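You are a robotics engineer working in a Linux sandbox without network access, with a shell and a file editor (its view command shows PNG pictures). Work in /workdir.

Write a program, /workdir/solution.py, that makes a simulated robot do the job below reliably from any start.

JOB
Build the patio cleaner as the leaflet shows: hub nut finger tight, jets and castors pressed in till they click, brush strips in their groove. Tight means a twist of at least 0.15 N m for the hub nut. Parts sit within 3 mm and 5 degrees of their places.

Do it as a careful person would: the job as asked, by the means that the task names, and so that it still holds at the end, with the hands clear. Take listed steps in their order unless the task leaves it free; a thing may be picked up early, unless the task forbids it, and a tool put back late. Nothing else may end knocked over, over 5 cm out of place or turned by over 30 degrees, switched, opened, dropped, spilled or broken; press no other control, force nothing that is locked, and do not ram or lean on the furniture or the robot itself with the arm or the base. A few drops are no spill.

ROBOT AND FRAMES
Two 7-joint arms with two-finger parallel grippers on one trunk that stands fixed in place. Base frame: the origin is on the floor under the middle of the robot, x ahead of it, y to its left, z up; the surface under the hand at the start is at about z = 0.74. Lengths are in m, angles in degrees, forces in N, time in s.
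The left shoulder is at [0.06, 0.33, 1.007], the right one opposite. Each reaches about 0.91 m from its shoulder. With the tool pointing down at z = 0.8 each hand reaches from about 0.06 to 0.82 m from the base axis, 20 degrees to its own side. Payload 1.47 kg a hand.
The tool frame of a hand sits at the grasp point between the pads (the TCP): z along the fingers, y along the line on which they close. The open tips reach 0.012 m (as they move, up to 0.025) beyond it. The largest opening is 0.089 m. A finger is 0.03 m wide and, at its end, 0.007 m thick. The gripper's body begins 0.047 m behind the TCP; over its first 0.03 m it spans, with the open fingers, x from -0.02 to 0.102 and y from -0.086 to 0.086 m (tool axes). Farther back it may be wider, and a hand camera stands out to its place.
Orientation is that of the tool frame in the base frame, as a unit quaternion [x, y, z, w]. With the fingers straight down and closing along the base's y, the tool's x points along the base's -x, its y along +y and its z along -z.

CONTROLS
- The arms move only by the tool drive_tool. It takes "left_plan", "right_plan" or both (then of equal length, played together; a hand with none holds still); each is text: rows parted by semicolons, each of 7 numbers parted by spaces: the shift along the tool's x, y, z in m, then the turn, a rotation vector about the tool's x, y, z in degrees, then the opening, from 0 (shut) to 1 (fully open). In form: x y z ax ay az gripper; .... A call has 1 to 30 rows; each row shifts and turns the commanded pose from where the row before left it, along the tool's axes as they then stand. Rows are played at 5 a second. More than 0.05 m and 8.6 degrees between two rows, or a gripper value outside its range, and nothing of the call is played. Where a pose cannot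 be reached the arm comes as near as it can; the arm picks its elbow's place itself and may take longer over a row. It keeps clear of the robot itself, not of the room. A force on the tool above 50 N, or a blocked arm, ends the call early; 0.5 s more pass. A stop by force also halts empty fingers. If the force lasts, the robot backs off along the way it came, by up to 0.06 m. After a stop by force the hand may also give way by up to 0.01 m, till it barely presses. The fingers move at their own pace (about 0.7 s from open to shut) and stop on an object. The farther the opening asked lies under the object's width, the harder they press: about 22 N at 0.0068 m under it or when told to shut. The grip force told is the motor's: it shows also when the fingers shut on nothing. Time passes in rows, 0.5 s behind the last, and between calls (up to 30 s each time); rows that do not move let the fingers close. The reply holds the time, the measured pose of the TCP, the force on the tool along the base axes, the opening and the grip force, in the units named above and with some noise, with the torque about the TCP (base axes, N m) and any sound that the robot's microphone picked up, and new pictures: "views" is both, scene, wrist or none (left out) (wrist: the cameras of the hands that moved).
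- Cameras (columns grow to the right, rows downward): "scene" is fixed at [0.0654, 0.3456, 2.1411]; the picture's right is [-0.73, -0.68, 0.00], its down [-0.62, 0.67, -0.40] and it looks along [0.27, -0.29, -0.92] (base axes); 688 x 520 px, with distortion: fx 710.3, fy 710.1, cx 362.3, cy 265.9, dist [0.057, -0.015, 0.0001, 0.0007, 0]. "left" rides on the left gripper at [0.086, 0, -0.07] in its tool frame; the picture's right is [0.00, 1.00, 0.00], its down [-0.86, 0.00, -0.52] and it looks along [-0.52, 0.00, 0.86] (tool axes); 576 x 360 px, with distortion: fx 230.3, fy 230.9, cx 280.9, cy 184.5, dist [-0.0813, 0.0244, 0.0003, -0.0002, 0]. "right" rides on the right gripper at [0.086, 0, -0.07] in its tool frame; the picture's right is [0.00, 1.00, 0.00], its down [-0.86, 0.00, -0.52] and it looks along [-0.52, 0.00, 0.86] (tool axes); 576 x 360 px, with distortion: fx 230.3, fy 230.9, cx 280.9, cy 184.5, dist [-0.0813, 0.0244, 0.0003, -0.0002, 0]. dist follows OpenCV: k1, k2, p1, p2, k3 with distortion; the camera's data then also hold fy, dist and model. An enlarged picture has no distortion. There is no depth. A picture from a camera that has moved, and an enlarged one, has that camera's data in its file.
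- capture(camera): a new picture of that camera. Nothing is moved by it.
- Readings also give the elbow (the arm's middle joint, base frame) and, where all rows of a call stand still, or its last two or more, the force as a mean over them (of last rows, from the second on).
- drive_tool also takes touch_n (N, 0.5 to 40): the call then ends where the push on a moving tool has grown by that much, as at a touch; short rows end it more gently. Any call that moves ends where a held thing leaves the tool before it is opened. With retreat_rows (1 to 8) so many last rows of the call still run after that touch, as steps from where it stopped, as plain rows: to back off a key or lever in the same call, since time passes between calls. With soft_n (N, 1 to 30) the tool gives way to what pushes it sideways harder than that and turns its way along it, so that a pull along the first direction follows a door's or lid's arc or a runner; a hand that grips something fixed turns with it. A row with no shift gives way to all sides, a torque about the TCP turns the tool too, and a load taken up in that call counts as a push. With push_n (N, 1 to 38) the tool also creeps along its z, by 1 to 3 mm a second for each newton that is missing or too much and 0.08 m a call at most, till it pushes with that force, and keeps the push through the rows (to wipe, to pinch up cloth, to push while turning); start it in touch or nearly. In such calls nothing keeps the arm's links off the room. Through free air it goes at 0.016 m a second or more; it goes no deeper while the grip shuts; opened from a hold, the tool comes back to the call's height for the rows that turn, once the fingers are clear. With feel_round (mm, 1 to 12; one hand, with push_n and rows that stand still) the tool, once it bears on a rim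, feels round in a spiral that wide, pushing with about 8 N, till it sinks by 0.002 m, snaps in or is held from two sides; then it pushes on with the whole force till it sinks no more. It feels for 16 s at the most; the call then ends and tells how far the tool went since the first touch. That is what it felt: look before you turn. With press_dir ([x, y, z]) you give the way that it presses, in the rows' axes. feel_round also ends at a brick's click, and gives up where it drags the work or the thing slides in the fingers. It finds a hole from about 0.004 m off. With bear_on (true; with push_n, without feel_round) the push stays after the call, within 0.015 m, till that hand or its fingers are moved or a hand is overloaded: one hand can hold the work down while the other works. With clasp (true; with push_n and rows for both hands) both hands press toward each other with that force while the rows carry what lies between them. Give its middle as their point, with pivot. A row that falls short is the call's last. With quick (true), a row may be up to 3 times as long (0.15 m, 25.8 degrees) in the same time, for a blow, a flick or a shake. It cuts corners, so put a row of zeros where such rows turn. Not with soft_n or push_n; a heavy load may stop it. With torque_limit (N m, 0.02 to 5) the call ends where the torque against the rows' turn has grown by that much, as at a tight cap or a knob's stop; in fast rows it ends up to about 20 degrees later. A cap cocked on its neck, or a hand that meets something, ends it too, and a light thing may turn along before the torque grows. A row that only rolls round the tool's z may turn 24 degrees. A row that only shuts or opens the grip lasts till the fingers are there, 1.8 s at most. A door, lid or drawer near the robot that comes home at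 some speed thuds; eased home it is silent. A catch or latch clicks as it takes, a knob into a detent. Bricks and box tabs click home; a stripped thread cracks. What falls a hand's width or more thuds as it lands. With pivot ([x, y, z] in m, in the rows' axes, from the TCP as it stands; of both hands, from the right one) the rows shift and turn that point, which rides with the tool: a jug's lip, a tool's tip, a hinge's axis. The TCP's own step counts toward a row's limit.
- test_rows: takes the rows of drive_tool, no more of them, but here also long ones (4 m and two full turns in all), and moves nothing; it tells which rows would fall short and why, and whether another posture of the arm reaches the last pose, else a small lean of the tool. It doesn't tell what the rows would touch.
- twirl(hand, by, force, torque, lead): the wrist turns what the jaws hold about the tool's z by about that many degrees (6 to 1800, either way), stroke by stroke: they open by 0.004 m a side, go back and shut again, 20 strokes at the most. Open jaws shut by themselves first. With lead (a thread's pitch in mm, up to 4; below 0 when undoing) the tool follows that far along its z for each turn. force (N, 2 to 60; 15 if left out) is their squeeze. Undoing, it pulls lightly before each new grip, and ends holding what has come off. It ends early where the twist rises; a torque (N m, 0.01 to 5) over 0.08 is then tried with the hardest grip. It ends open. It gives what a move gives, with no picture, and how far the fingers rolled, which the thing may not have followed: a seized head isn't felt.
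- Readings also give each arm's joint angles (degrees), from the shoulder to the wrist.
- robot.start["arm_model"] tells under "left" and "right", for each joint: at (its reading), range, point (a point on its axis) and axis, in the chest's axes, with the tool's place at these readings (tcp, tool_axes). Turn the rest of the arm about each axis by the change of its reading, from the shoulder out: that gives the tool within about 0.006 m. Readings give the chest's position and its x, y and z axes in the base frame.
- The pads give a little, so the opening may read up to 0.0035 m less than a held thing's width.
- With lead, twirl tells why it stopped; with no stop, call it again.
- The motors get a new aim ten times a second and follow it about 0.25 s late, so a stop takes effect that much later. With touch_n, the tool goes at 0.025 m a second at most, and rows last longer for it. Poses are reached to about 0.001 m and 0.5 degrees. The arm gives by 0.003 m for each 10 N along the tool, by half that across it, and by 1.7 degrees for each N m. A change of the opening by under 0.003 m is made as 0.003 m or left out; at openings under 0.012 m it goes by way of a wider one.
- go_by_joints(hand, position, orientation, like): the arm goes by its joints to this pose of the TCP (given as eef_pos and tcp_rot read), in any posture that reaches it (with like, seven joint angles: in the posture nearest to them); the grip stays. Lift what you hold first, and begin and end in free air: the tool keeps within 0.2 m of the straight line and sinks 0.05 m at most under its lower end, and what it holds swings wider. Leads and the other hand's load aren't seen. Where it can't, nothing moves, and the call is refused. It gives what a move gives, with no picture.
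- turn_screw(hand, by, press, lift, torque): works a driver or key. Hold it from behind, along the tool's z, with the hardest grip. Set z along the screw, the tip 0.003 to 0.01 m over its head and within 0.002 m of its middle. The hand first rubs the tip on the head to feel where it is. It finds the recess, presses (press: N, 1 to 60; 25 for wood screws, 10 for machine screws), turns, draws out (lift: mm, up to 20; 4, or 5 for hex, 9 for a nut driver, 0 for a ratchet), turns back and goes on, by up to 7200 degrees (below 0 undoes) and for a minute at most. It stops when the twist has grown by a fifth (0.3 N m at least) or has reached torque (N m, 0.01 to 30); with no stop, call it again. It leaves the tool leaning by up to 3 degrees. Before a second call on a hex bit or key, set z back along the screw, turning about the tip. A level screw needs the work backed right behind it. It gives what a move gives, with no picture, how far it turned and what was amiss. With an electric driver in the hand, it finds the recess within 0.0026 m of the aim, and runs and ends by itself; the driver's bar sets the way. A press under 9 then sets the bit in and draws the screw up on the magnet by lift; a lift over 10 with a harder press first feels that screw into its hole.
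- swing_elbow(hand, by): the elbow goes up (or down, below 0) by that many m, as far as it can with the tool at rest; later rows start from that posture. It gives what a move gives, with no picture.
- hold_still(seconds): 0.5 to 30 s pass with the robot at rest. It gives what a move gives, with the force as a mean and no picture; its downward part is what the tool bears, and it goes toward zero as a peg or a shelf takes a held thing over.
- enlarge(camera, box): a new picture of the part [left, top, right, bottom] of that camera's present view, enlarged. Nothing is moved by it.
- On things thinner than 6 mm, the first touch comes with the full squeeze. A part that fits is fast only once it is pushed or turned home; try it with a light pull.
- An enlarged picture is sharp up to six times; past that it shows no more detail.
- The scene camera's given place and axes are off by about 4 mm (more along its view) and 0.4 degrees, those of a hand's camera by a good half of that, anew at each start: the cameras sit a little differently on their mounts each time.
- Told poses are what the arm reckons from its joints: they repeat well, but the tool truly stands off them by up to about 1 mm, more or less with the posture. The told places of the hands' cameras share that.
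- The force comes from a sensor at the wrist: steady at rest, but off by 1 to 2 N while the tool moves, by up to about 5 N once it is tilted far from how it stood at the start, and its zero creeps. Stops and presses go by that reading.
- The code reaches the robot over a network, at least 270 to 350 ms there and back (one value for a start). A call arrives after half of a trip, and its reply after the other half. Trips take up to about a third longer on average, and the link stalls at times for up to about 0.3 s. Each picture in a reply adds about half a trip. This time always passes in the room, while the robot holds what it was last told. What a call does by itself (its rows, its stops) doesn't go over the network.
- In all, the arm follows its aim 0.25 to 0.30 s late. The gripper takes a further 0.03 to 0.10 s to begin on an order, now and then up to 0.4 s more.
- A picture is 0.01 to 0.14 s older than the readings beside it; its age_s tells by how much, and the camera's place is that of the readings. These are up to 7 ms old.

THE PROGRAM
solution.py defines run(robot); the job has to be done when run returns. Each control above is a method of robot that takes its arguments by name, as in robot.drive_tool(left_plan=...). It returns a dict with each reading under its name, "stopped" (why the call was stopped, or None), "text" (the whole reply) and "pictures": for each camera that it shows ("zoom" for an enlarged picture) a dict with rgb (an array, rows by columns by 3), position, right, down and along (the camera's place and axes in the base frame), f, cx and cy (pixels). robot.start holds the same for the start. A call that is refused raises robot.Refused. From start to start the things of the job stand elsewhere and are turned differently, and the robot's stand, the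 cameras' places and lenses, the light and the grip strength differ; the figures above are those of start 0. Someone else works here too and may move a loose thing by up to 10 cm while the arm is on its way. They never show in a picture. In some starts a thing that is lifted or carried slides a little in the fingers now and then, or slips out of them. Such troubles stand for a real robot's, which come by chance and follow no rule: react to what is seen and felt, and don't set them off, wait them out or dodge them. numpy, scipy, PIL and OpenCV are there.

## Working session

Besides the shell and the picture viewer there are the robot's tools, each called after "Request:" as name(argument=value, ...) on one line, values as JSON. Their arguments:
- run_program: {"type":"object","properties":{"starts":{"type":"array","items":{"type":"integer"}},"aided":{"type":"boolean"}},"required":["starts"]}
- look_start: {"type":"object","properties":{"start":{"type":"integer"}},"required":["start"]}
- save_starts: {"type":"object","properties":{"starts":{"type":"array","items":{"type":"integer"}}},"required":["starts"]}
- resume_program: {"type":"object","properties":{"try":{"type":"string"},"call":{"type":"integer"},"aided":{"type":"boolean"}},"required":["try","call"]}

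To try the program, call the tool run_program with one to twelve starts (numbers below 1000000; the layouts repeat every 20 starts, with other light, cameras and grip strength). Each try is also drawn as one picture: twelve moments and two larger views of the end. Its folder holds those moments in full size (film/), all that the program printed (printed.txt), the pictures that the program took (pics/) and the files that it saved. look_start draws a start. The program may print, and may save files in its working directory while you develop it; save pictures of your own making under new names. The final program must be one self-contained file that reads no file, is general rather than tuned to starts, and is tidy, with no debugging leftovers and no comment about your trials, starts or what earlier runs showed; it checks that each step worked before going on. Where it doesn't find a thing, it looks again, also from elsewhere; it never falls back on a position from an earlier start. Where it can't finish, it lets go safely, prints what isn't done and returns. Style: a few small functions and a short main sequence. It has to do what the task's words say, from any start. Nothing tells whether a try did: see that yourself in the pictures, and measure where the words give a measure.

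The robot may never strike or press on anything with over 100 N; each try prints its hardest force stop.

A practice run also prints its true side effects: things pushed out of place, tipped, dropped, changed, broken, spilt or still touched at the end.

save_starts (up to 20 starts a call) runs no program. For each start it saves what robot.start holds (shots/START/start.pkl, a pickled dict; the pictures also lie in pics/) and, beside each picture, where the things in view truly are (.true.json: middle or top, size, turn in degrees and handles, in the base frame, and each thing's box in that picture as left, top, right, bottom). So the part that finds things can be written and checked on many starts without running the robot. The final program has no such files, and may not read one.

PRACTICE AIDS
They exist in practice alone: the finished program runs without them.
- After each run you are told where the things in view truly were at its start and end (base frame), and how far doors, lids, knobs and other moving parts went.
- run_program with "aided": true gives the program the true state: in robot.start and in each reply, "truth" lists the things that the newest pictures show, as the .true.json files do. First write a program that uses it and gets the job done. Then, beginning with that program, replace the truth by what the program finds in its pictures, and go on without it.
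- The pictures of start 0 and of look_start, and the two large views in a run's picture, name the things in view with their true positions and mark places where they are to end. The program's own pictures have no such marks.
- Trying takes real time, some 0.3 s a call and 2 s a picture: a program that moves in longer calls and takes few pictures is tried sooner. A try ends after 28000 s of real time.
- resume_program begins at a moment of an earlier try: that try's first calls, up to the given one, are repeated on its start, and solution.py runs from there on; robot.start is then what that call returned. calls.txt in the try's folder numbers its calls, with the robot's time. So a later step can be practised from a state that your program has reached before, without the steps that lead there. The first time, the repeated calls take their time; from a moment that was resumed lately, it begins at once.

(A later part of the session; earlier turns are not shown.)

Request:
run_program(starts=[0,1,2,3,4,5,6,7,8,9], aided=true)

```text
start 0: the program ran to its end; ended at 298 s after 191 calls; force stops 0; side effects: none; picture: runs/007_start0/film.png
truly, at the start (base frame, m): ball bearing middle [0.372, -0.223, 0.755], turned -14.0 degrees; nylon sleeve middle [0.566, -0.342, 0.755], turned -17.0 degrees; spray bar middle [0.487, -0.333, 0.758], turned 108.0 degrees; brush strip middle [0.388, 0.204, 0.766], turned 104.0 degrees; brush strip middle [0.469, 0.266, 0.766], turned 75.0 degrees; brush strip middle [0.557, 0.19, 0.766], turned -90.0 degrees; brush strip middle [0.656, 0.255, 0.766], turned 122.0 degrees; hub nut middle [0.402, -0.397, 0.757], turned 25.0 degrees; water jet middle [0.669, -0.203, 0.759], turned 21.0 degrees; water jet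 middle [0.409, -0.335, 0.759], turned -157.0 degrees; ball castor middle [0.551, -0.21, 0.764], turned 177.0 degrees; ball castor middle [0.664, -0.285, 0.764], turned -65.0 degrees; ball castor middle [0.568, -0.396, 0.764], turned -39.0 degrees; ball castor middle [0.692, -0.42, 0.753], turned -32.0 degrees; cleaner deck middle [0.545, -0.05, 0.779], turned -90.0 degrees; cleaner job board middle [0.525, -0.05, 0.754], turned -90.0 degrees
truly, at the end (base frame, m): ball bearing middle [0.372, -0.222, 0.755], turned -14.0 degrees; nylon sleeve middle [0.566, -0.342, 0.755], turned -17.0 degrees; spray bar middle [0.486, -0.334, 0.758], turned 108.0 degrees; brush strip middle [0.388, 0.203, 0.766], turned 104.0 degrees; brush strip middle [0.468, 0.266, 0.766], turned 75.0 degrees; brush strip middle [0.557, 0.19, 0.766], turned -90.0 degrees; brush strip middle [0.656, 0.255, 0.766], turned 122.0 degrees; hub nut middle [0.402, -0.397, 0.757], turned 24.0 degrees; water jet middle [0.669, -0.203, 0.759], turned 21.0 degrees; water jet middle [0.409, -0.335, 0.759], turned -157.0 degrees; ball castor middle [0.551, -0.21, 0.764], turned 177.0 degrees; ball castor middle [0.664, -0.285, 0.764], turned -65.0 degrees; ball castor middle [0.568, -0.396, 0.764], turned -39.0 degrees; ball castor middle [0.692, -0.42, 0.753], turned -32.0 degrees; cleaner deck middle [0.545, -0.05, 0.779], turned -90.0 degrees; cleaner leaflet middle [0.818, -0.058, 0.873], turned -88.0 degrees
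carry bearing [ 0 -2 -1] y0 t1 w32.1 | [ 0 -1  0] y0 t1 w32.1 | [ 1 -2 -1] y0 t1 w32.1
BUMP sleeve
carry nut [ 0  0 -1] y-1 t1 w26.7 | [1 0 1] y-1 t1 w26.7 | [0 0 0] y0 t2 w26.7
carry bar [ 0  1 -1] y0 t0 w28.5 | [ 0  1 -1] y0 t0 w28.5 | [-1  1  0] y0 t0 w28.5
carry strip [1 1 0] y0 t0 w7.5 | [1 2 0] y0 t0 w7.5 | [1 2 0] y0 t0 w7.5
carry strip [ 0 -1  0] y0 t0 w7.5 | [-1  0  0] y0 t0 w7.5 | [ 0 -1  1] y0 t0 w7.5
carry strip [ 0 -1  0] y1 t0 w7.5 | [-1  0  0] y0 t0 w7.5 | [ 0 -1  1] y0 t0 w7.5
carry strip [0 1 0] y0 t0 w7.5 | [0 1 0] y0 t0 w7.5 | [-1  0  0] y0 t0 w7.5
end [ -3.3  29.9  13.4  95.5  -8.2  55.4 -44.9] [-24.3 -40.7 -19.5 144.1 -13.1  75.1  14.5]

start 1: the program ran to its end; ended at 283 s after 187 calls; force stops 0; side effects: none; picture: runs/007_start1/film.png
truly, at the start (base frame, m): ball bearing middle [0.265, -0.143, 0.753], turned -127.0 degrees; nylon sleeve middle [0.425, -0.312, 0.755], turned -25.0 degrees; spray bar middle [0.377, -0.25, 0.758], turned -90.0 degrees; brush strip middle [0.314, 0.272, 0.766], turned 104.0 degrees; brush strip middle [0.391, 0.25, 0.766], turned 87.0 degrees; brush strip middle [0.455, 0.258, 0.766], turned -81.0 degrees; brush strip middle [0.555, 0.252, 0.766], turned 53.0 degrees; hub nut middle [0.323, -0.339, 0.757], turned 49.0 degrees; water jet middle [0.597, 0.075, 0.749], turned 71.0 degrees; water jet middle [0.485, -0.282, 0.759], turned 168.0 degrees; ball castor middle [0.6, -0.18, 0.753], turned -64.0 degrees; ball castor middle [0.523, -0.217, 0.774], turned -90.0 degrees; ball castor middle [0.57, -0.243, 0.764], turned 10.0 degrees; ball castor middle [0.561, -0.314, 0.764], turned -48.0 degrees; cleaner deck middle [0.445, 0.0, 0.779], turned -90.0 degrees; cleaner job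 board middle [0.425, 0.0, 0.754], turned -90.0 degrees
truly, at the end (base frame, m): ball bearing middle [0.265, -0.143, 0.753], turned -127.0 degrees; nylon sleeve middle [0.425, -0.312, 0.755], turned -26.0 degrees; spray bar middle [0.378, -0.25, 0.758], turned -90.0 degrees; brush strip middle [0.312, 0.272, 0.766], turned 104.0 degrees; brush strip middle [0.39, 0.25, 0.766], turned 87.0 degrees; brush strip middle [0.454, 0.258, 0.766], turned -81.0 degrees; brush strip middle [0.554, 0.253, 0.766], turned 52.0 degrees; hub nut middle [0.323, -0.339, 0.757], turned 48.0 degrees; water jet middle [0.597, 0.075, 0.749], turned 71.0 degrees; water jet middle [0.485, -0.282, 0.759], turned 168.0 degrees; ball castor middle [0.6, -0.18, 0.753], turned -64.0 degrees; ball castor middle [0.523, -0.217, 0.774], turned -90.0 degrees; ball castor middle [0.57, -0.243, 0.764], turned 10.0 degrees; ball castor middle [0.561, -0.314, 0.764], turned -48.0 degrees; cleaner deck middle [0.445, 0.0, 0.779], turned -90.0 degrees; cleaner job board middle [0.425, 0.0, 0.754], turned -90.0 degrees
carry sleeve [ 1  0 -1] y0 t0 w21.5 | [0 0 0] y0 t0 w21.5 | [0 0 0] y0 t0 w21.5
carry nut [0 0 0] y0 t1 w28.1 | [ 0 -1  0] y0 t1 w28.1 | [ 0 -1  0] y0 t1 w28.1
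carry bar [ 1  1 -1] y0 t0 w28.4 | [ 1  0 -2] y0 t0 w28.4 | [1 0 0] y0 t0 w28.4
carry strip [-1  2  0] y0 t0 w7.6 | [-1  3  0] y0 t0 w7.6 | [ 0  1 -1] y0 t0 w7.6
carry strip [0 2 0] y0 t0 w7.6 | [0 2 0] y0 t0 w7.6 | [0 2 0] y0 t0 w7.6
carry strip [ 1 -1 -1] y0 t0 w7.6 | [0 1 0] y0 t0 w7.6 | [0 1 1] y0 t0 w7.6
carry strip [0 0 0] y-1 t0 w7.9 | [ 0 -2  0] y-1 t0 w7.9 | [ 1 -1  0] y-1 t0 w7.9
end [ 11.3  11.7  -3.  121.5   0.7  46.7  60.9] [  6.4 -52.5 -40.  142.1 -31.   83.9  33.2]

start 2: the program ran to its end; ended at 274 s after 187 calls; force stops 0; side effects: none; picture: runs/007_start2/film.png
truly, at the start (base frame, m): ball bearing middle [0.266, -0.238, 0.754], turned 106.0 degrees; nylon sleeve middle [0.32, -0.27, 0.755], turned -90.0 degrees; spray bar middle [0.382, -0.319, 0.758], turned 80.0 degrees; brush strip middle [0.323, 0.228, 0.766], turned -85.0 degrees; brush strip middle [0.395, 0.19, 0.766], turned -90.0 degrees; brush strip middle [0.467, 0.226, 0.766], turned 93.0 degrees; brush strip middle [0.552, 0.247, 0.766], turned -71.0 degrees; hub nut middle [0.292, -0.384, 0.757], turned -113.0 degrees; water jet middle [0.447, -0.255, 0.764], turned -90.0 degrees; water jet middle [0.563, -0.309, 0.759], turned -155.0 degrees; ball castor middle [0.604, -0.224, 0.753], turned -62.0 degrees; ball castor middle [0.479, -0.217, 0.764], turned -123.0 degrees; ball castor middle [0.45, -0.403, 0.764], turned 86.0 degrees; ball castor middle [0.509, -0.41, 0.763], turned 158.0 degrees; cleaner deck middle [0.445, -0.05, 0.779], turned -90.0 degrees; cleaner job board middle [0.425, -0.05, 0.754], turned -90.0 degrees
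truly, at the end (base frame, m): ball bearing middle [0.266, -0.238, 0.754], turned 106.0 degrees; nylon sleeve middle [0.32, -0.271, 0.755], turned -92.0 degrees; spray bar middle [0.381, -0.318, 0.758], turned 80.0 degrees; brush strip middle [0.324, 0.228, 0.766], turned -84.0 degrees; brush strip middle [0.395, 0.191, 0.766], turned -90.0 degrees; brush strip middle [0.467, 0.227, 0.766], turned 92.0 degrees; brush strip middle [0.553, 0.247, 0.766], turned -71.0 degrees; hub nut middle [0.292, -0.386, 0.757], turned -115.0 degrees; water jet middle [0.447, -0.255, 0.764], turned -90.0 degrees; water jet middle [0.563, -0.309, 0.759], turned -155.0 degrees; ball castor middle [0.604, -0.224, 0.753], turned -62.0 degrees; ball castor middle [0.479, -0.217, 0.764], turned -123.0 degrees; ball castor middle [0.45, -0.403, 0.764], turned 86.0 degrees; ball castor middle [0.509, -0.41, 0.763], turned 158.0 degrees; cleaner deck middle [0.445, -0.05, 0.779], turned -90.0 degrees; cleaner leaflet middle [0.774, -0.037, 0.873], turned -80.0 degrees
carry sleeve [ 0  1 -1] y-1 t0 w21.3 | [ 0  1 -1] y-1 t0 w21.3 | [ 1  1 -1] y-1 t0 w21.3
carry nut [0 2 0] y-1 t1 w27.2 | [0 1 0] y-1 t1 w27.2 | [0 2 0] y-1 t1 w27.2
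carry bar [ 0 -1 -1] y0 t0 w28.3 | [ 0 -1  0] y0 t0 w28.3 | [ 0 -1 -2] y0 t0 w28.3
carry strip [ 0 -1  0] y1 t0 w8.1 | [-1 -1  0] y1 t0 w8.1 | [ 0 -1  0] y1 t0 w8.1
carry strip [ 0 -1  0] y0 t0 w8.1 | [0 0 0] y0 t0 w8.1 | [ 0 -1  0] y0 t0 w8.1
carry strip [0 1 0] y-1 t0 w8.1 | [-1  1  1] y-1 t0 w8.1 | [0 1 0] y-1 t0 w8.1
carry strip [0 0 0] y0 t0 w7.6 | [ 0  0 -1] y0 t0 w7.6 | [0 0 0] y0 t0 w7.6
end [-19.5  17.3  30.3 116.7 -11.6  48.7 -53.9] [-18.2 -41.6 -24.3 143.3 -16.4  76.2  17.5]

start 3: the program ran to its end; ended at 289 s after 191 calls; force stops 0; side effects: none; picture: runs/007_start3/film.png
truly, at the start (base frame, m): ball bearing middle [0.423, -0.171, 0.755], turned -124.0 degrees; nylon sleeve middle [0.447, -0.084, 0.755], turned -97.0 degrees; spray bar middle [0.527, -0.25, 0.758], turned -90.0 degrees; brush strip middle [0.461, 0.261, 0.766], turned 77.0 degrees; brush strip middle [0.545, 0.24, 0.766], turned -90.0 degrees; brush strip middle [0.621, 0.265, 0.766], turned 93.0 degrees; brush strip middle [0.695, 0.269, 0.766], turned -99.0 degrees; hub nut middle [0.459, -0.356, 0.757], turned -10.0 degrees; water jet middle [0.597, -0.205, 0.764], turned -90.0 degrees; water jet middle [0.678, -0.358, 0.759], turned 16.0 degrees; ball castor middle [0.722, -0.165, 0.763], turned 51.0 degrees; ball castor middle [0.632, -0.145, 0.764], turned 1.0 degrees; ball castor middle [0.57, -0.252, 0.765], turned 165.0 degrees; ball castor middle [0.595, -0.344, 0.764], turned 34.0 degrees; cleaner deck middle [0.595, 0.0, 0.779], turned -90.0 degrees; cleaner job board middle [0.575, 0.0, 0.754], turned -90.0 degrees
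truly, at the end (base frame, m): ball bearing middle [0.423, -0.173, 0.755], turned -124.0 degrees; nylon sleeve middle [0.448, -0.086, 0.755], turned -97.0 degrees; spray bar middle [0.527, -0.25, 0.758], turned -90.0 degrees; brush strip middle [0.461, 0.261, 0.766], turned 78.0 degrees; brush strip middle [0.546, 0.24, 0.766], turned -90.0 degrees; brush strip middle [0.621, 0.265, 0.766], turned 93.0 degrees; brush strip middle [0.696, 0.268, 0.766], turned -99.0 degrees; hub nut middle [0.459, -0.357, 0.757], turned -9.0 degrees; water jet middle [0.597, -0.205, 0.764], turned -90.0 degrees; water jet middle [0.678, -0.358, 0.759], turned 16.0 degrees; ball castor middle [0.722, -0.165, 0.763], turned 51.0 degrees; ball castor middle [0.632, -0.145, 0.764], turned 1.0 degrees; ball castor middle [0.567, -0.253, 0.767], turned 180.0 degrees; ball castor middle [0.595, -0.344, 0.764], turned 34.0 degrees; cleaner deck middle [0.595, 0.0, 0.779], turned -90.0 degrees; cleaner leaflet middle [0.87, -0.014, 0.873], turned -89.0 degrees
carry bearing [1 1 0] y0 t1 w31.8 | [0 2 0] y0 t1 w31.8 | [0 1 0] y0 t1 w31.8
carry sleeve [1 1 0] y0 t0 w22.0 | [ 0  1 -1] y0 t0 w22.0 | [1 2 0] y0 t0 w22.0
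carry nut [0 1 0] y0 t0 w27.3 | [0 0 1] y1 t0 w27.3 | [1 1 0] y1 t1 w27.3
BUMP bar
carry strip [0 0 0] y1 t0 w7.7 | [1 0 0] y1 t0 w7.7 | [ 1 -1  0] y1 t0 w7.7
carry strip [ 0 -1  0] y0 t0 w7.7 | [ 0 -1  0] y0 t0 w7.7 | [ 0 -2  0] y0 t0 w7.7
carry strip [0 0 1] y0 t0 w7.7 | [0 0 0] y0 t0 w7.7 | [0 0 0] y0 t0 w7.7
carry strip [0 1 1] y0 t0 w7.7 | [-1  0  0] y0 t0 w7.7 | [-1  1  0] y0 t0 w7.7
end [ 20.6  43.4 -22.2  75.3  16.7  64.5  77.8] [-40.3 -37.8  -7.6 144.2  -4.3  73.2   5.2]

start 4: the program ran to its end; ended at 277 s after 191 calls; force stops 0; side effects: none; picture: runs/007_start4/film.png
truly, at the start (base frame, m): ball bearing middle [0.345, -0.057, 0.755], turned 35.0 degrees; nylon sleeve middle [0.343, 0.05, 0.755], turned 132.0 degrees; spray bar middle [0.383, -0.242, 0.758], turned 168.0 degrees; brush strip middle [0.383, 0.34, 0.766], turned -90.0 degrees; brush strip middle [0.445, 0.34, 0.766], turned -90.0 degrees; brush strip middle [0.507, 0.34, 0.766], turned -90.0 degrees; brush strip middle [0.6, 0.375, 0.766], turned 46.0 degrees; hub nut middle [0.392, -0.143, 0.757], turned 108.0 degrees; water jet middle [0.605, -0.042, 0.759], turned 40.0 degrees; water jet middle [0.504, -0.291, 0.749], turned -41.0 degrees; ball castor middle [0.627, -0.084, 0.764], turned -178.0 degrees; ball castor middle [0.638, -0.03, 0.754], turned -50.0 degrees; ball castor middle [0.535, -0.205, 0.764], turned 159.0 degrees; ball castor middle [0.658, -0.204, 0.753], turned 81.0 degrees; cleaner deck middle [0.495, 0.1, 0.779], turned -90.0 degrees; cleaner job board middle [0.475, 0.1, 0.754], turned -90.0 degrees
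truly, at the end (base frame, m): ball bearing middle [0.344, -0.056, 0.755], turned 31.0 degrees; nylon sleeve middle [0.342, 0.051, 0.755], turned 130.0 degrees; spray bar middle [0.383, -0.24, 0.758], turned 168.0 degrees; brush strip middle [0.388, 0.287, 0.766], turned -90.0 degrees; brush strip middle [0.446, 0.34, 0.766], turned -89.0 degrees; brush strip middle [0.506, 0.34, 0.766], turned -90.0 degrees; brush strip middle [0.6, 0.375, 0.766], turned 46.0 degrees; hub nut middle [0.392, -0.142, 0.757], turned 106.0 degrees; water jet middle [0.605, -0.042, 0.759], turned 40.0 degrees; water jet middle [0.504, -0.291, 0.749], turned -41.0 degrees; ball castor middle [0.626, -0.084, 0.764], turned -178.0 degrees; ball castor middle [0.638, -0.03, 0.754], turned -50.0 degrees; ball castor middle [0.535, -0.205, 0.764], turned 159.0 degrees; ball castor middle [0.658, -0.204, 0.753], turned 81.0 degrees; cleaner deck middle [0.495, 0.1, 0.779], turned -90.0 degrees; cleaner job board middle [0.475, 0.1, 0.754], turned -90.0 degrees
carry bearing [ 0 -1 -1] y0 t0 w31.4 | [ 0 -2  0] y0 t0 w31.4 | [ 0 -1  0] y0 t0 w31.4
carry sleeve [ 0 -1  0] y-1 t0 w21.5 | [ 0 -2  0] y-1 t0 w21.5 | [ 1 -1 -1] y-1 t0 w21.5
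carry nut [ 1 -1  0] y-1 t2 w27.4 | [-1 -2  0] y-1 t2 w27.4 | [ 0 -2  0] y-2 t2 w27.4
carry bar [ 1 -1 -1] y0 t0 w28.5 | [-1 -1 -1] y0 t0 w28.5 | [ 0 -1 -1] y0 t0 w28.5
BUMP strip
carry strip [0 1 0] y1 t0 w8.1 | [-1  0  3] y0 t1 w7.8 | [-1  0  3] y0 t1 w7.8
carry strip [ 1 -1  0] y0 t0 w7.8 | [-1 -1  0] y0 t0 w7.8 | [ 0 -1  0] y0 t0 w7.8
carry strip [-1  0  1] y0 t0 w7.8 | [-1  0  0] y0 t0 w7.8 | [ 1 -1 -1] y0 t0 w7.8
end [-29.7  21.2  26.1 110.6 -12.   50.8  48.5] [-13.1 -42.6 -28.1 143.3 -18.7  76.6  19.9]

start 5: the program ran to its end; ended at 262 s after 173 calls; force stops 0; side effects: none; picture: runs/007_start5/film.png
truly, at the start (base frame, m): ball bearing middle [0.423, -0.237, 0.755], turned -62.0 degrees; nylon sleeve middle [0.48, -0.323, 0.755], turned -85.0 degrees; spray bar middle [0.527, -0.3, 0.758], turned -90.0 degrees; brush strip middle [0.497, 0.242, 0.766], turned -93.0 degrees; brush strip middle [0.423, 0.242, 0.763], turned 109.0 degrees; brush strip middle [0.579, 0.192, 0.766], turned 101.0 degrees; brush strip middle [0.723, 0.221, 0.764], turned 27.0 degrees; hub nut middle [0.469, -0.368, 0.757], turned -139.0 degrees; water jet middle [0.77, -0.269, 0.749], turned -57.0 degrees; water jet middle [0.637, -0.332, 0.759], turned -26.0 degrees; ball castor middle [0.636, -0.211, 0.763], turned -60.0 degrees; ball castor middle [0.673, -0.267, 0.774], turned -90.0 degrees; ball castor middle [0.779, -0.327, 0.753], turned 180.0 degrees; ball castor middle [0.591, -0.35, 0.764], turned 75.0 degrees; cleaner deck middle [0.595, -0.05, 0.779], turned -90.0 degrees; cleaner job board middle [0.575, -0.05, 0.754], turned -90.0 degrees
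truly, at the end (base frame, m): ball bearing middle [0.423, -0.237, 0.755], turned -61.0 degrees; nylon sleeve middle [0.48, -0.323, 0.755], turned -84.0 degrees; spray bar middle [0.528, -0.3, 0.758], turned -90.0 degrees; brush strip middle [0.497, 0.242, 0.766], turned -93.0 degrees; brush strip middle [0.423, 0.242, 0.763], turned 109.0 degrees; brush strip middle [0.578, 0.192, 0.766], turned 101.0 degrees; brush strip middle [0.723, 0.221, 0.764], turned 27.0 degrees; hub nut middle [0.469, -0.368, 0.757], turned -150.0 degrees; water jet middle [0.77, -0.269, 0.749], turned -57.0 degrees; water jet middle [0.637, -0.332, 0.759], turned -26.0 degrees; ball castor middle [0.636, -0.211, 0.763], turned -60.0 degrees; ball castor middle [0.673, -0.267, 0.774], turned -90.0 degrees; ball castor middle [0.779, -0.327, 0.753], turned 180.0 degrees; ball castor middle [0.591, -0.35, 0.764], turned 75.0 degrees; cleaner deck middle [0.595, -0.05, 0.779], turned -90.0 degrees; cleaner job board middle [0.575, -0.05, 0.754], turned -90.0 degrees
carry bearing [ 0  0 -1] y0 t1 w30.7 | [-1  0  2] y1 t1 w30.7 | [0 0 3] y1 t1 w30.7
carry sleeve [ 0 -1 -1] y0 t0 w22.1 | [ 0  0 -1] y0 t0 w22.1 | [ 0 -1 -1] y0 t0 w22.1
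carry nut [0 0 0] y0 t1 w27.6 | [-1  0 -1] y0 t1 w27.6 | [-1 -1  0] y-11 t1 w26.8
carry bar [ 0  1 -1] y0 t0 w28.3 | [ 0  1 -1] y0 t0 w28.3 | [0 2 0] y0 t0 w28.3
carry strip [ 0 -1 -1] y0 t0 w7.6 | [ 0 -1 -1] y0 t0 w7.6 | [0 0 0] y0 t0 w7.6
carry strip [-1  1  0] y0 t0 w7.6 | [-1  0  0] y0 t0 w7.6 | [-1  0  0] y0 t0 w7.6
end [12.3 47.7 -4.7 66.5  3.8 66.1 34.5] [-158.8   64.3  133.8  140.6  -40.7   93.1   43.7]

start 6: the program ran to its end; ended at 279 s after 177 calls; force stops 0; side effects: none; picture: runs/007_start6/film.png
truly, at the start (base frame, m): ball bearing middle [0.312, -0.204, 0.752], turned -156.0 degrees; nylon sleeve middle [0.528, -0.268, 0.755], turned 23.0 degrees; spray bar middle [0.427, -0.25, 0.758], turned -90.0 degrees; brush strip middle [0.336, 0.274, 0.766], turned 74.0 degrees; brush strip middle [0.445, 0.24, 0.766], turned -90.0 degrees; brush strip middle [0.507, 0.24, 0.766], turned -90.0 degrees; brush strip middle [0.594, 0.282, 0.766], turned 95.0 degrees; hub nut middle [0.37, -0.25, 0.757], turned -76.0 degrees; water jet middle [0.624, -0.165, 0.759], turned 87.0 degrees; water jet middle [0.352, -0.045, 0.759], turned -84.0 degrees; ball castor middle [0.534, -0.169, 0.764], turned -176.0 degrees; ball castor middle [0.647, -0.226, 0.753], turned -179.0 degrees; ball castor middle [0.617, -0.342, 0.764], turned -64.0 degrees; ball castor middle [0.344, -0.33, 0.763], turned -130.0 degrees; cleaner deck middle [0.495, 0.0, 0.779], turned -90.0 degrees; cleaner job board middle [0.475, 0.0, 0.754], turned -90.0 degrees
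truly, at the end (base frame, m): ball bearing middle [0.312, -0.204, 0.752], turned -157.0 degrees; nylon sleeve middle [0.528, -0.268, 0.755], turned 23.0 degrees; spray bar middle [0.426, -0.25, 0.758], turned -90.0 degrees; brush strip middle [0.335, 0.274, 0.766], turned 74.0 degrees; brush strip middle [0.445, 0.24, 0.766], turned -90.0 degrees; brush strip middle [0.507, 0.24, 0.766], turned -90.0 degrees; brush strip middle [0.594, 0.281, 0.766], turned 95.0 degrees; hub nut middle [0.37, -0.25, 0.757], turned -76.0 degrees; water jet middle [0.624, -0.165, 0.759], turned 87.0 degrees; water jet middle [0.352, -0.045, 0.759], turned -83.0 degrees; ball castor middle [0.534, -0.169, 0.764], turned -176.0 degrees; ball castor middle [0.647, -0.226, 0.753], turned -179.0 degrees; ball castor middle [0.617, -0.342, 0.764], turned -64.0 degrees; ball castor middle [0.344, -0.33, 0.763], turned -130.0 degrees; cleaner deck middle [0.495, 0.0, 0.779], turned -90.0 degrees; cleaner job board middle [0.475, 0.0, 0.754], turned -90.0 degrees
BUMP sleeve
carry nut [ 1  1 -1] y0 t2 w28.1 | [0 1 0] y0 t2 w28.1 | [0 1 0] y0 t2 w28.1
carry bar [ 1  0 -1] y0 t0 w28.3 | [0 0 0] y0 t0 w28.3 | [ 0 -1  0] y0 t0 w28.3
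carry strip [ 0 -1  0] y-1 t0 w8.1 | [-1 -1 -1] y0 t0 w8.1 | [-1  0  0] y-1 t0 w8.1
carry strip [ 0 -1  0] y1 t0 w8.1 | [0 1 0] y1 t0 w8.1 | [0 0 0] y1 t0 w8.1
carry strip [0 0 0] y0 t0 w8.1 | [0 1 0] y0 t0 w8.1 | [0 1 0] y0 t0 w8.1
carry strip [-1  1  0] y0 t0 w8.1 | [ 0  2 -1] y-1 t0 w8.1 | [0 2 0] y-1 t0 w8.1
end [  8.5  17.4  -3.4 113.7   1.4  48.8 -80.5] [-10.6 -44.2 -29.4 143.3 -20.7  77.9  22.1]

start 7: the program ran to its end; ended at 272 s after 187 calls; force stops 0; side effects: none; picture: runs/007_start7/film.png
truly, at the start (base frame, m): ball bearing middle [0.42, -0.115, 0.755], turned -90.0 degrees; nylon sleeve middle [0.439, -0.271, 0.755], turned -1.0 degrees; spray bar middle [0.477, -0.2, 0.758], turned -90.0 degrees; brush strip middle [0.389, 0.3, 0.764], turned 124.0 degrees; brush strip middle [0.495, 0.29, 0.766], turned -90.0 degrees; brush strip middle [0.557, 0.29, 0.766], turned -90.0 degrees; brush strip middle [0.618, 0.369, 0.766], turned 95.0 degrees; hub nut middle [0.39, -0.166, 0.757], turned 53.0 degrees; water jet middle [0.67, -0.134, 0.759], turned 42.0 degrees; water jet middle [0.538, -0.24, 0.759], turned -163.0 degrees; ball castor middle [0.704, -0.001, 0.753], turned -7.0 degrees; ball castor middle [0.518, -0.108, 0.764], turned 177.0 degrees; ball castor middle [0.667, -0.203, 0.763], turned -152.0 degrees; ball castor middle [0.669, -0.282, 0.763], turned -176.0 degrees; cleaner deck middle [0.545, 0.05, 0.779], turned -90.0 degrees; cleaner job board middle [0.525, 0.05, 0.754], turned -90.0 degrees
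truly, at the end (base frame, m): ball bearing middle [0.421, -0.116, 0.755], turned -90.0 degrees; nylon sleeve middle [0.439, -0.272, 0.755], turned -1.0 degrees; spray bar middle [0.469, -0.199, 0.758], turned -86.0 degrees; brush strip middle [0.389, 0.3, 0.764], turned 124.0 degrees; brush strip middle [0.495, 0.291, 0.766], turned -90.0 degrees; brush strip middle [0.557, 0.29, 0.766], turned -90.0 degrees; brush strip middle [0.617, 0.369, 0.766], turned 95.0 degrees; hub nut middle [0.39, -0.166, 0.757], turned 54.0 degrees; water jet middle [0.67, -0.134, 0.759], turned 43.0 degrees; water jet middle [0.538, -0.24, 0.759], turned -163.0 degrees; ball castor middle [0.704, -0.001, 0.753], turned -7.0 degrees; ball castor middle [0.518, -0.108, 0.764], turned 177.0 degrees; ball castor middle [0.667, -0.203, 0.764], turned -152.0 degrees; ball castor middle [0.669, -0.282, 0.764], turned -176.0 degrees; cleaner deck middle [0.545, 0.05, 0.779], turned -90.0 degrees; cleaner job board middle [0.525, 0.05, 0.754], turned -90.0 degrees
carry bearing [ 1  1 -1] y0 t0 w31.8 | [0 0 0] y0 t0 w31.8 | [ 0  1 -1] y0 t0 w31.8
carry sleeve [ 0  1 -1] y0 t0 w21.7 | [0 1 0] y0 t1 w21.7 | [0 1 0] y0 t0 w21.7
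carry nut [ 0  1 -1] y0 t1 w27.6 | [-1  1  0] y0 t1 w27.6 | [0 0 1] y0 t1 w27.6
carry bar [ 1 -2 82] y0 t0 w0.0 | [-252  -70   94] y0 t0 w0.0 | [-1 -3 83] y0 t0 w0.0
carry strip [0 0 1] y0 t0 w7.7 | [0 1 0] y0 t0 w7.7 | [0 0 0] y0 t0 w7.7
carry strip [0 0 1] y0 t0 w8.0 | [0 1 0] y0 t0 w8.0 | [0 0 0] y0 t0 w8.0
carry strip [0 1 0] y0 t0 w7.7 | [1 2 0] y0 t0 w7.7 | [0 1 0] y0 t0 w7.7
end [  6.3  21.7 -11.2 107.7   5.1  51.1 -92.5] [-32.6 -38.5 -13.7 144.1  -8.4  73.6   9.3]

start 8: the program ran to its end; ended at 263 s after 173 calls; force stops 0; side effects: none; picture: runs/007_start8/film.png
truly, at the start (base frame, m): ball bearing middle [0.315, -0.284, 0.753], turned -30.0 degrees; nylon sleeve middle [0.517, -0.409, 0.755], turned 83.0 degrees; spray bar middle [0.427, -0.35, 0.758], turned -90.0 degrees; brush strip middle [0.386, 0.174, 0.766], turned -93.0 degrees; brush strip middle [0.445, 0.14, 0.766], turned -90.0 degrees; brush strip middle [0.507, 0.14, 0.766], turned -90.0 degrees; brush strip middle [0.619, 0.209, 0.764], turned -178.0 degrees; hub nut middle [0.363, -0.416, 0.757], turned 113.0 degrees; water jet middle [0.652, -0.19, 0.749], turned -26.0 degrees; water jet middle [0.468, -0.366, 0.759], turned -33.0 degrees; ball castor middle [0.468, -0.295, 0.765], turned -157.0 degrees; ball castor middle [0.524, -0.265, 0.764], turned -90.0 degrees; ball castor middle [0.604, -0.354, 0.763], turned 180.0 degrees; ball castor middle [0.563, -0.5, 0.753], turned -84.0 degrees; cleaner deck middle [0.495, -0.1, 0.779], turned -90.0 degrees; cleaner job board middle [0.475, -0.1, 0.754], turned -90.0 degrees
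truly, at the end (base frame, m): ball bearing middle [0.315, -0.284, 0.753], turned -30.0 degrees; nylon sleeve middle [0.517, -0.408, 0.755], turned 98.0 degrees; spray bar middle [0.428, -0.35, 0.758], turned -90.0 degrees; brush strip middle [0.387, 0.174, 0.766], turned -93.0 degrees; brush strip middle [0.445, 0.14, 0.766], turned -90.0 degrees; brush strip middle [0.507, 0.14, 0.766], turned -90.0 degrees; brush strip middle [0.619, 0.209, 0.764], turned -178.0 degrees; hub nut middle [0.346, -0.354, 0.757], turned 113.0 degrees; water jet middle [0.652, -0.19, 0.749], turned -26.0 degrees; water jet middle [0.468, -0.366, 0.759], turned -33.0 degrees; ball castor middle [0.468, -0.295, 0.765], turned -166.0 degrees; ball castor middle [0.524, -0.265, 0.764], turned -90.0 degrees; ball castor middle [0.603, -0.354, 0.763], turned 180.0 degrees; ball castor middle [0.563, -0.5, 0.753], turned -84.0 degrees; cleaner leaflet middle [0.778, -0.088, 0.873], turned -90.0 degrees; cleaner deck middle [0.495, -0.1, 0.779], turned -90.0 degrees
carry sleeve [ 0 -1  0] y1 t0 w22.1 | [ 0 -1  0] y1 t0 w22.1 | [ 0 -1  0] y1 t0 w22.1
carry nut [-33 -56  84] y0 t0 w0.0 | [-73 285  95] y0 t0 w0.0 | [-33 -56  84] y0 t0 w0.0
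carry bar [-1 -1  0] y0 t0 w28.3 | [-1  0  0] y0 t0 w28.3 | [ 0 -1  3] y0 t0 w28.3
carry strip [0 0 3] y0 t0 w7.6 | [0 1 3] y0 t0 w7.6 | [0 0 2] y0 t0 w7.6
carry strip [ 0 -1  0] y0 t0 w7.6 | [-1  0  0] y0 t0 w7.6 | [0 0 0] y0 t0 w7.6
carry strip [0 0 0] y0 t0 w7.6 | [ 0  0 -1] y0 t0 w7.6 | [-1 -1  0] y0 t0 w7.6
end [ 18.7  26.4  -7.2 101.9   3.7  51.7  11.9] [  0.6 -49.3 -37.  142.7 -27.4  81.3  29. ]

start 9: the program ran to its end; ended at 305 s after 201 calls; force stops 0; side effects: none; picture: runs/007_start9/film.png
truly, at the start (base frame, m): ball bearing middle [0.327, -0.01, 0.755], turned 31.0 degrees; nylon sleeve middle [0.338, -0.149, 0.755], turned 141.0 degrees; spray bar middle [0.427, -0.15, 0.758], turned -90.0 degrees; brush strip middle [0.383, 0.34, 0.766], turned -90.0 degrees; brush strip middle [0.445, 0.34, 0.766], turned -90.0 degrees; brush strip middle [0.507, 0.368, 0.766], turned 89.0 degrees; brush strip middle [0.605, 0.398, 0.766], turned -43.0 degrees; hub nut middle [0.342, 0.078, 0.757], turned 91.0 degrees; water jet middle [0.649, 0.009, 0.749], turned -160.0 degrees; water jet middle [0.536, -0.163, 0.759], turned 131.0 degrees; ball castor middle [0.493, -0.065, 0.764], turned -33.0 degrees; ball castor middle [0.669, -0.111, 0.753], turned 7.0 degrees; ball castor middle [0.374, -0.214, 0.764], turned 7.0 degrees; ball castor middle [0.537, -0.218, 0.764], turned 158.0 degrees; cleaner deck middle [0.495, 0.1, 0.779], turned -90.0 degrees; cleaner job board middle [0.475, 0.1, 0.754], turned -90.0 degrees
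truly, at the end (base frame, m): ball bearing middle [0.327, -0.01, 0.755], turned 32.0 degrees; nylon sleeve middle [0.337, -0.149, 0.755], turned 141.0 degrees; spray bar middle [0.427, -0.15, 0.758], turned -90.0 degrees; brush strip middle [0.384, 0.341, 0.766], turned -90.0 degrees; brush strip middle [0.446, 0.34, 0.766], turned -90.0 degrees; brush strip middle [0.507, 0.368, 0.766], turned 89.0 degrees; brush strip middle [0.606, 0.399, 0.766], turned -43.0 degrees; hub nut middle [0.341, 0.079, 0.757], turned 91.0 degrees; water jet middle [0.649, 0.009, 0.749], turned -160.0 degrees; water jet middle [0.536, -0.163, 0.759], turned 131.0 degrees; ball castor middle [0.493, -0.065, 0.764], turned -33.0 degrees; ball castor middle [0.669, -0.111, 0.753], turned 7.0 degrees; ball castor middle [0.374, -0.214, 0.764], turned 7.0 degrees; ball castor middle [0.537, -0.218, 0.764], turned 158.0 degrees; cleaner deck middle [0.495, 0.1, 0.779], turned -90.0 degrees; cleaner job board middle [0.475, 0.1, 0.754], turned -90.0 degrees
carry bearing [ 0 -2 -1] y0 t0 w31.2 | [ 0 -2 -1] y0 t0 w31.2 | [ 0 -2 -1] y0 t0 w31.2
carry sleeve [ 0 -1  0] y0 t0 w20.9 | [ 0 -1 -1] y0 t0 w20.9 | [ 1  0 -1] y0 t0 w20.9
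carry nut [ 0 -2  0] y0 t1 w26.2 | [ 0  0 -1] y0 t1 w26.2 | [-1  0  0] y0 t1 w26.2
carry bar [ 0 -1 -1] y0 t0 w28.5 | [ 0 -2  0] y0 t0 w28.5 | [ 0  0 -1] y0 t0 w28.5
carry strip [0 1 0] y0 t0 w7.6 | [0 0 0] y0 t0 w7.6 | [0 1 1] y0 t0 w7.6
carry strip [0 1 0] y0 t0 w7.6 | [0 0 0] y0 t0 w7.6 | [1 1 0] y0 t0 w7.6
carry strip [ 1  1 -1] y0 t0 w7.6 | [ 0  1 -1] y0 t0 w7.6 | [0 1 0] y0 t0 w7.6
carry strip [ 1 -1  0] y0 t0 w7.6 | [ 0 -1  0] y0 t0 w7.6 | [-1 -1  0] y0 t0 w7.6
end [-27.2  24.9  21.8 104.2 -11.2  52.9 -43.1] [-67.9 -38.4  14.8 143.9   9.7  74.   -8.8]
```

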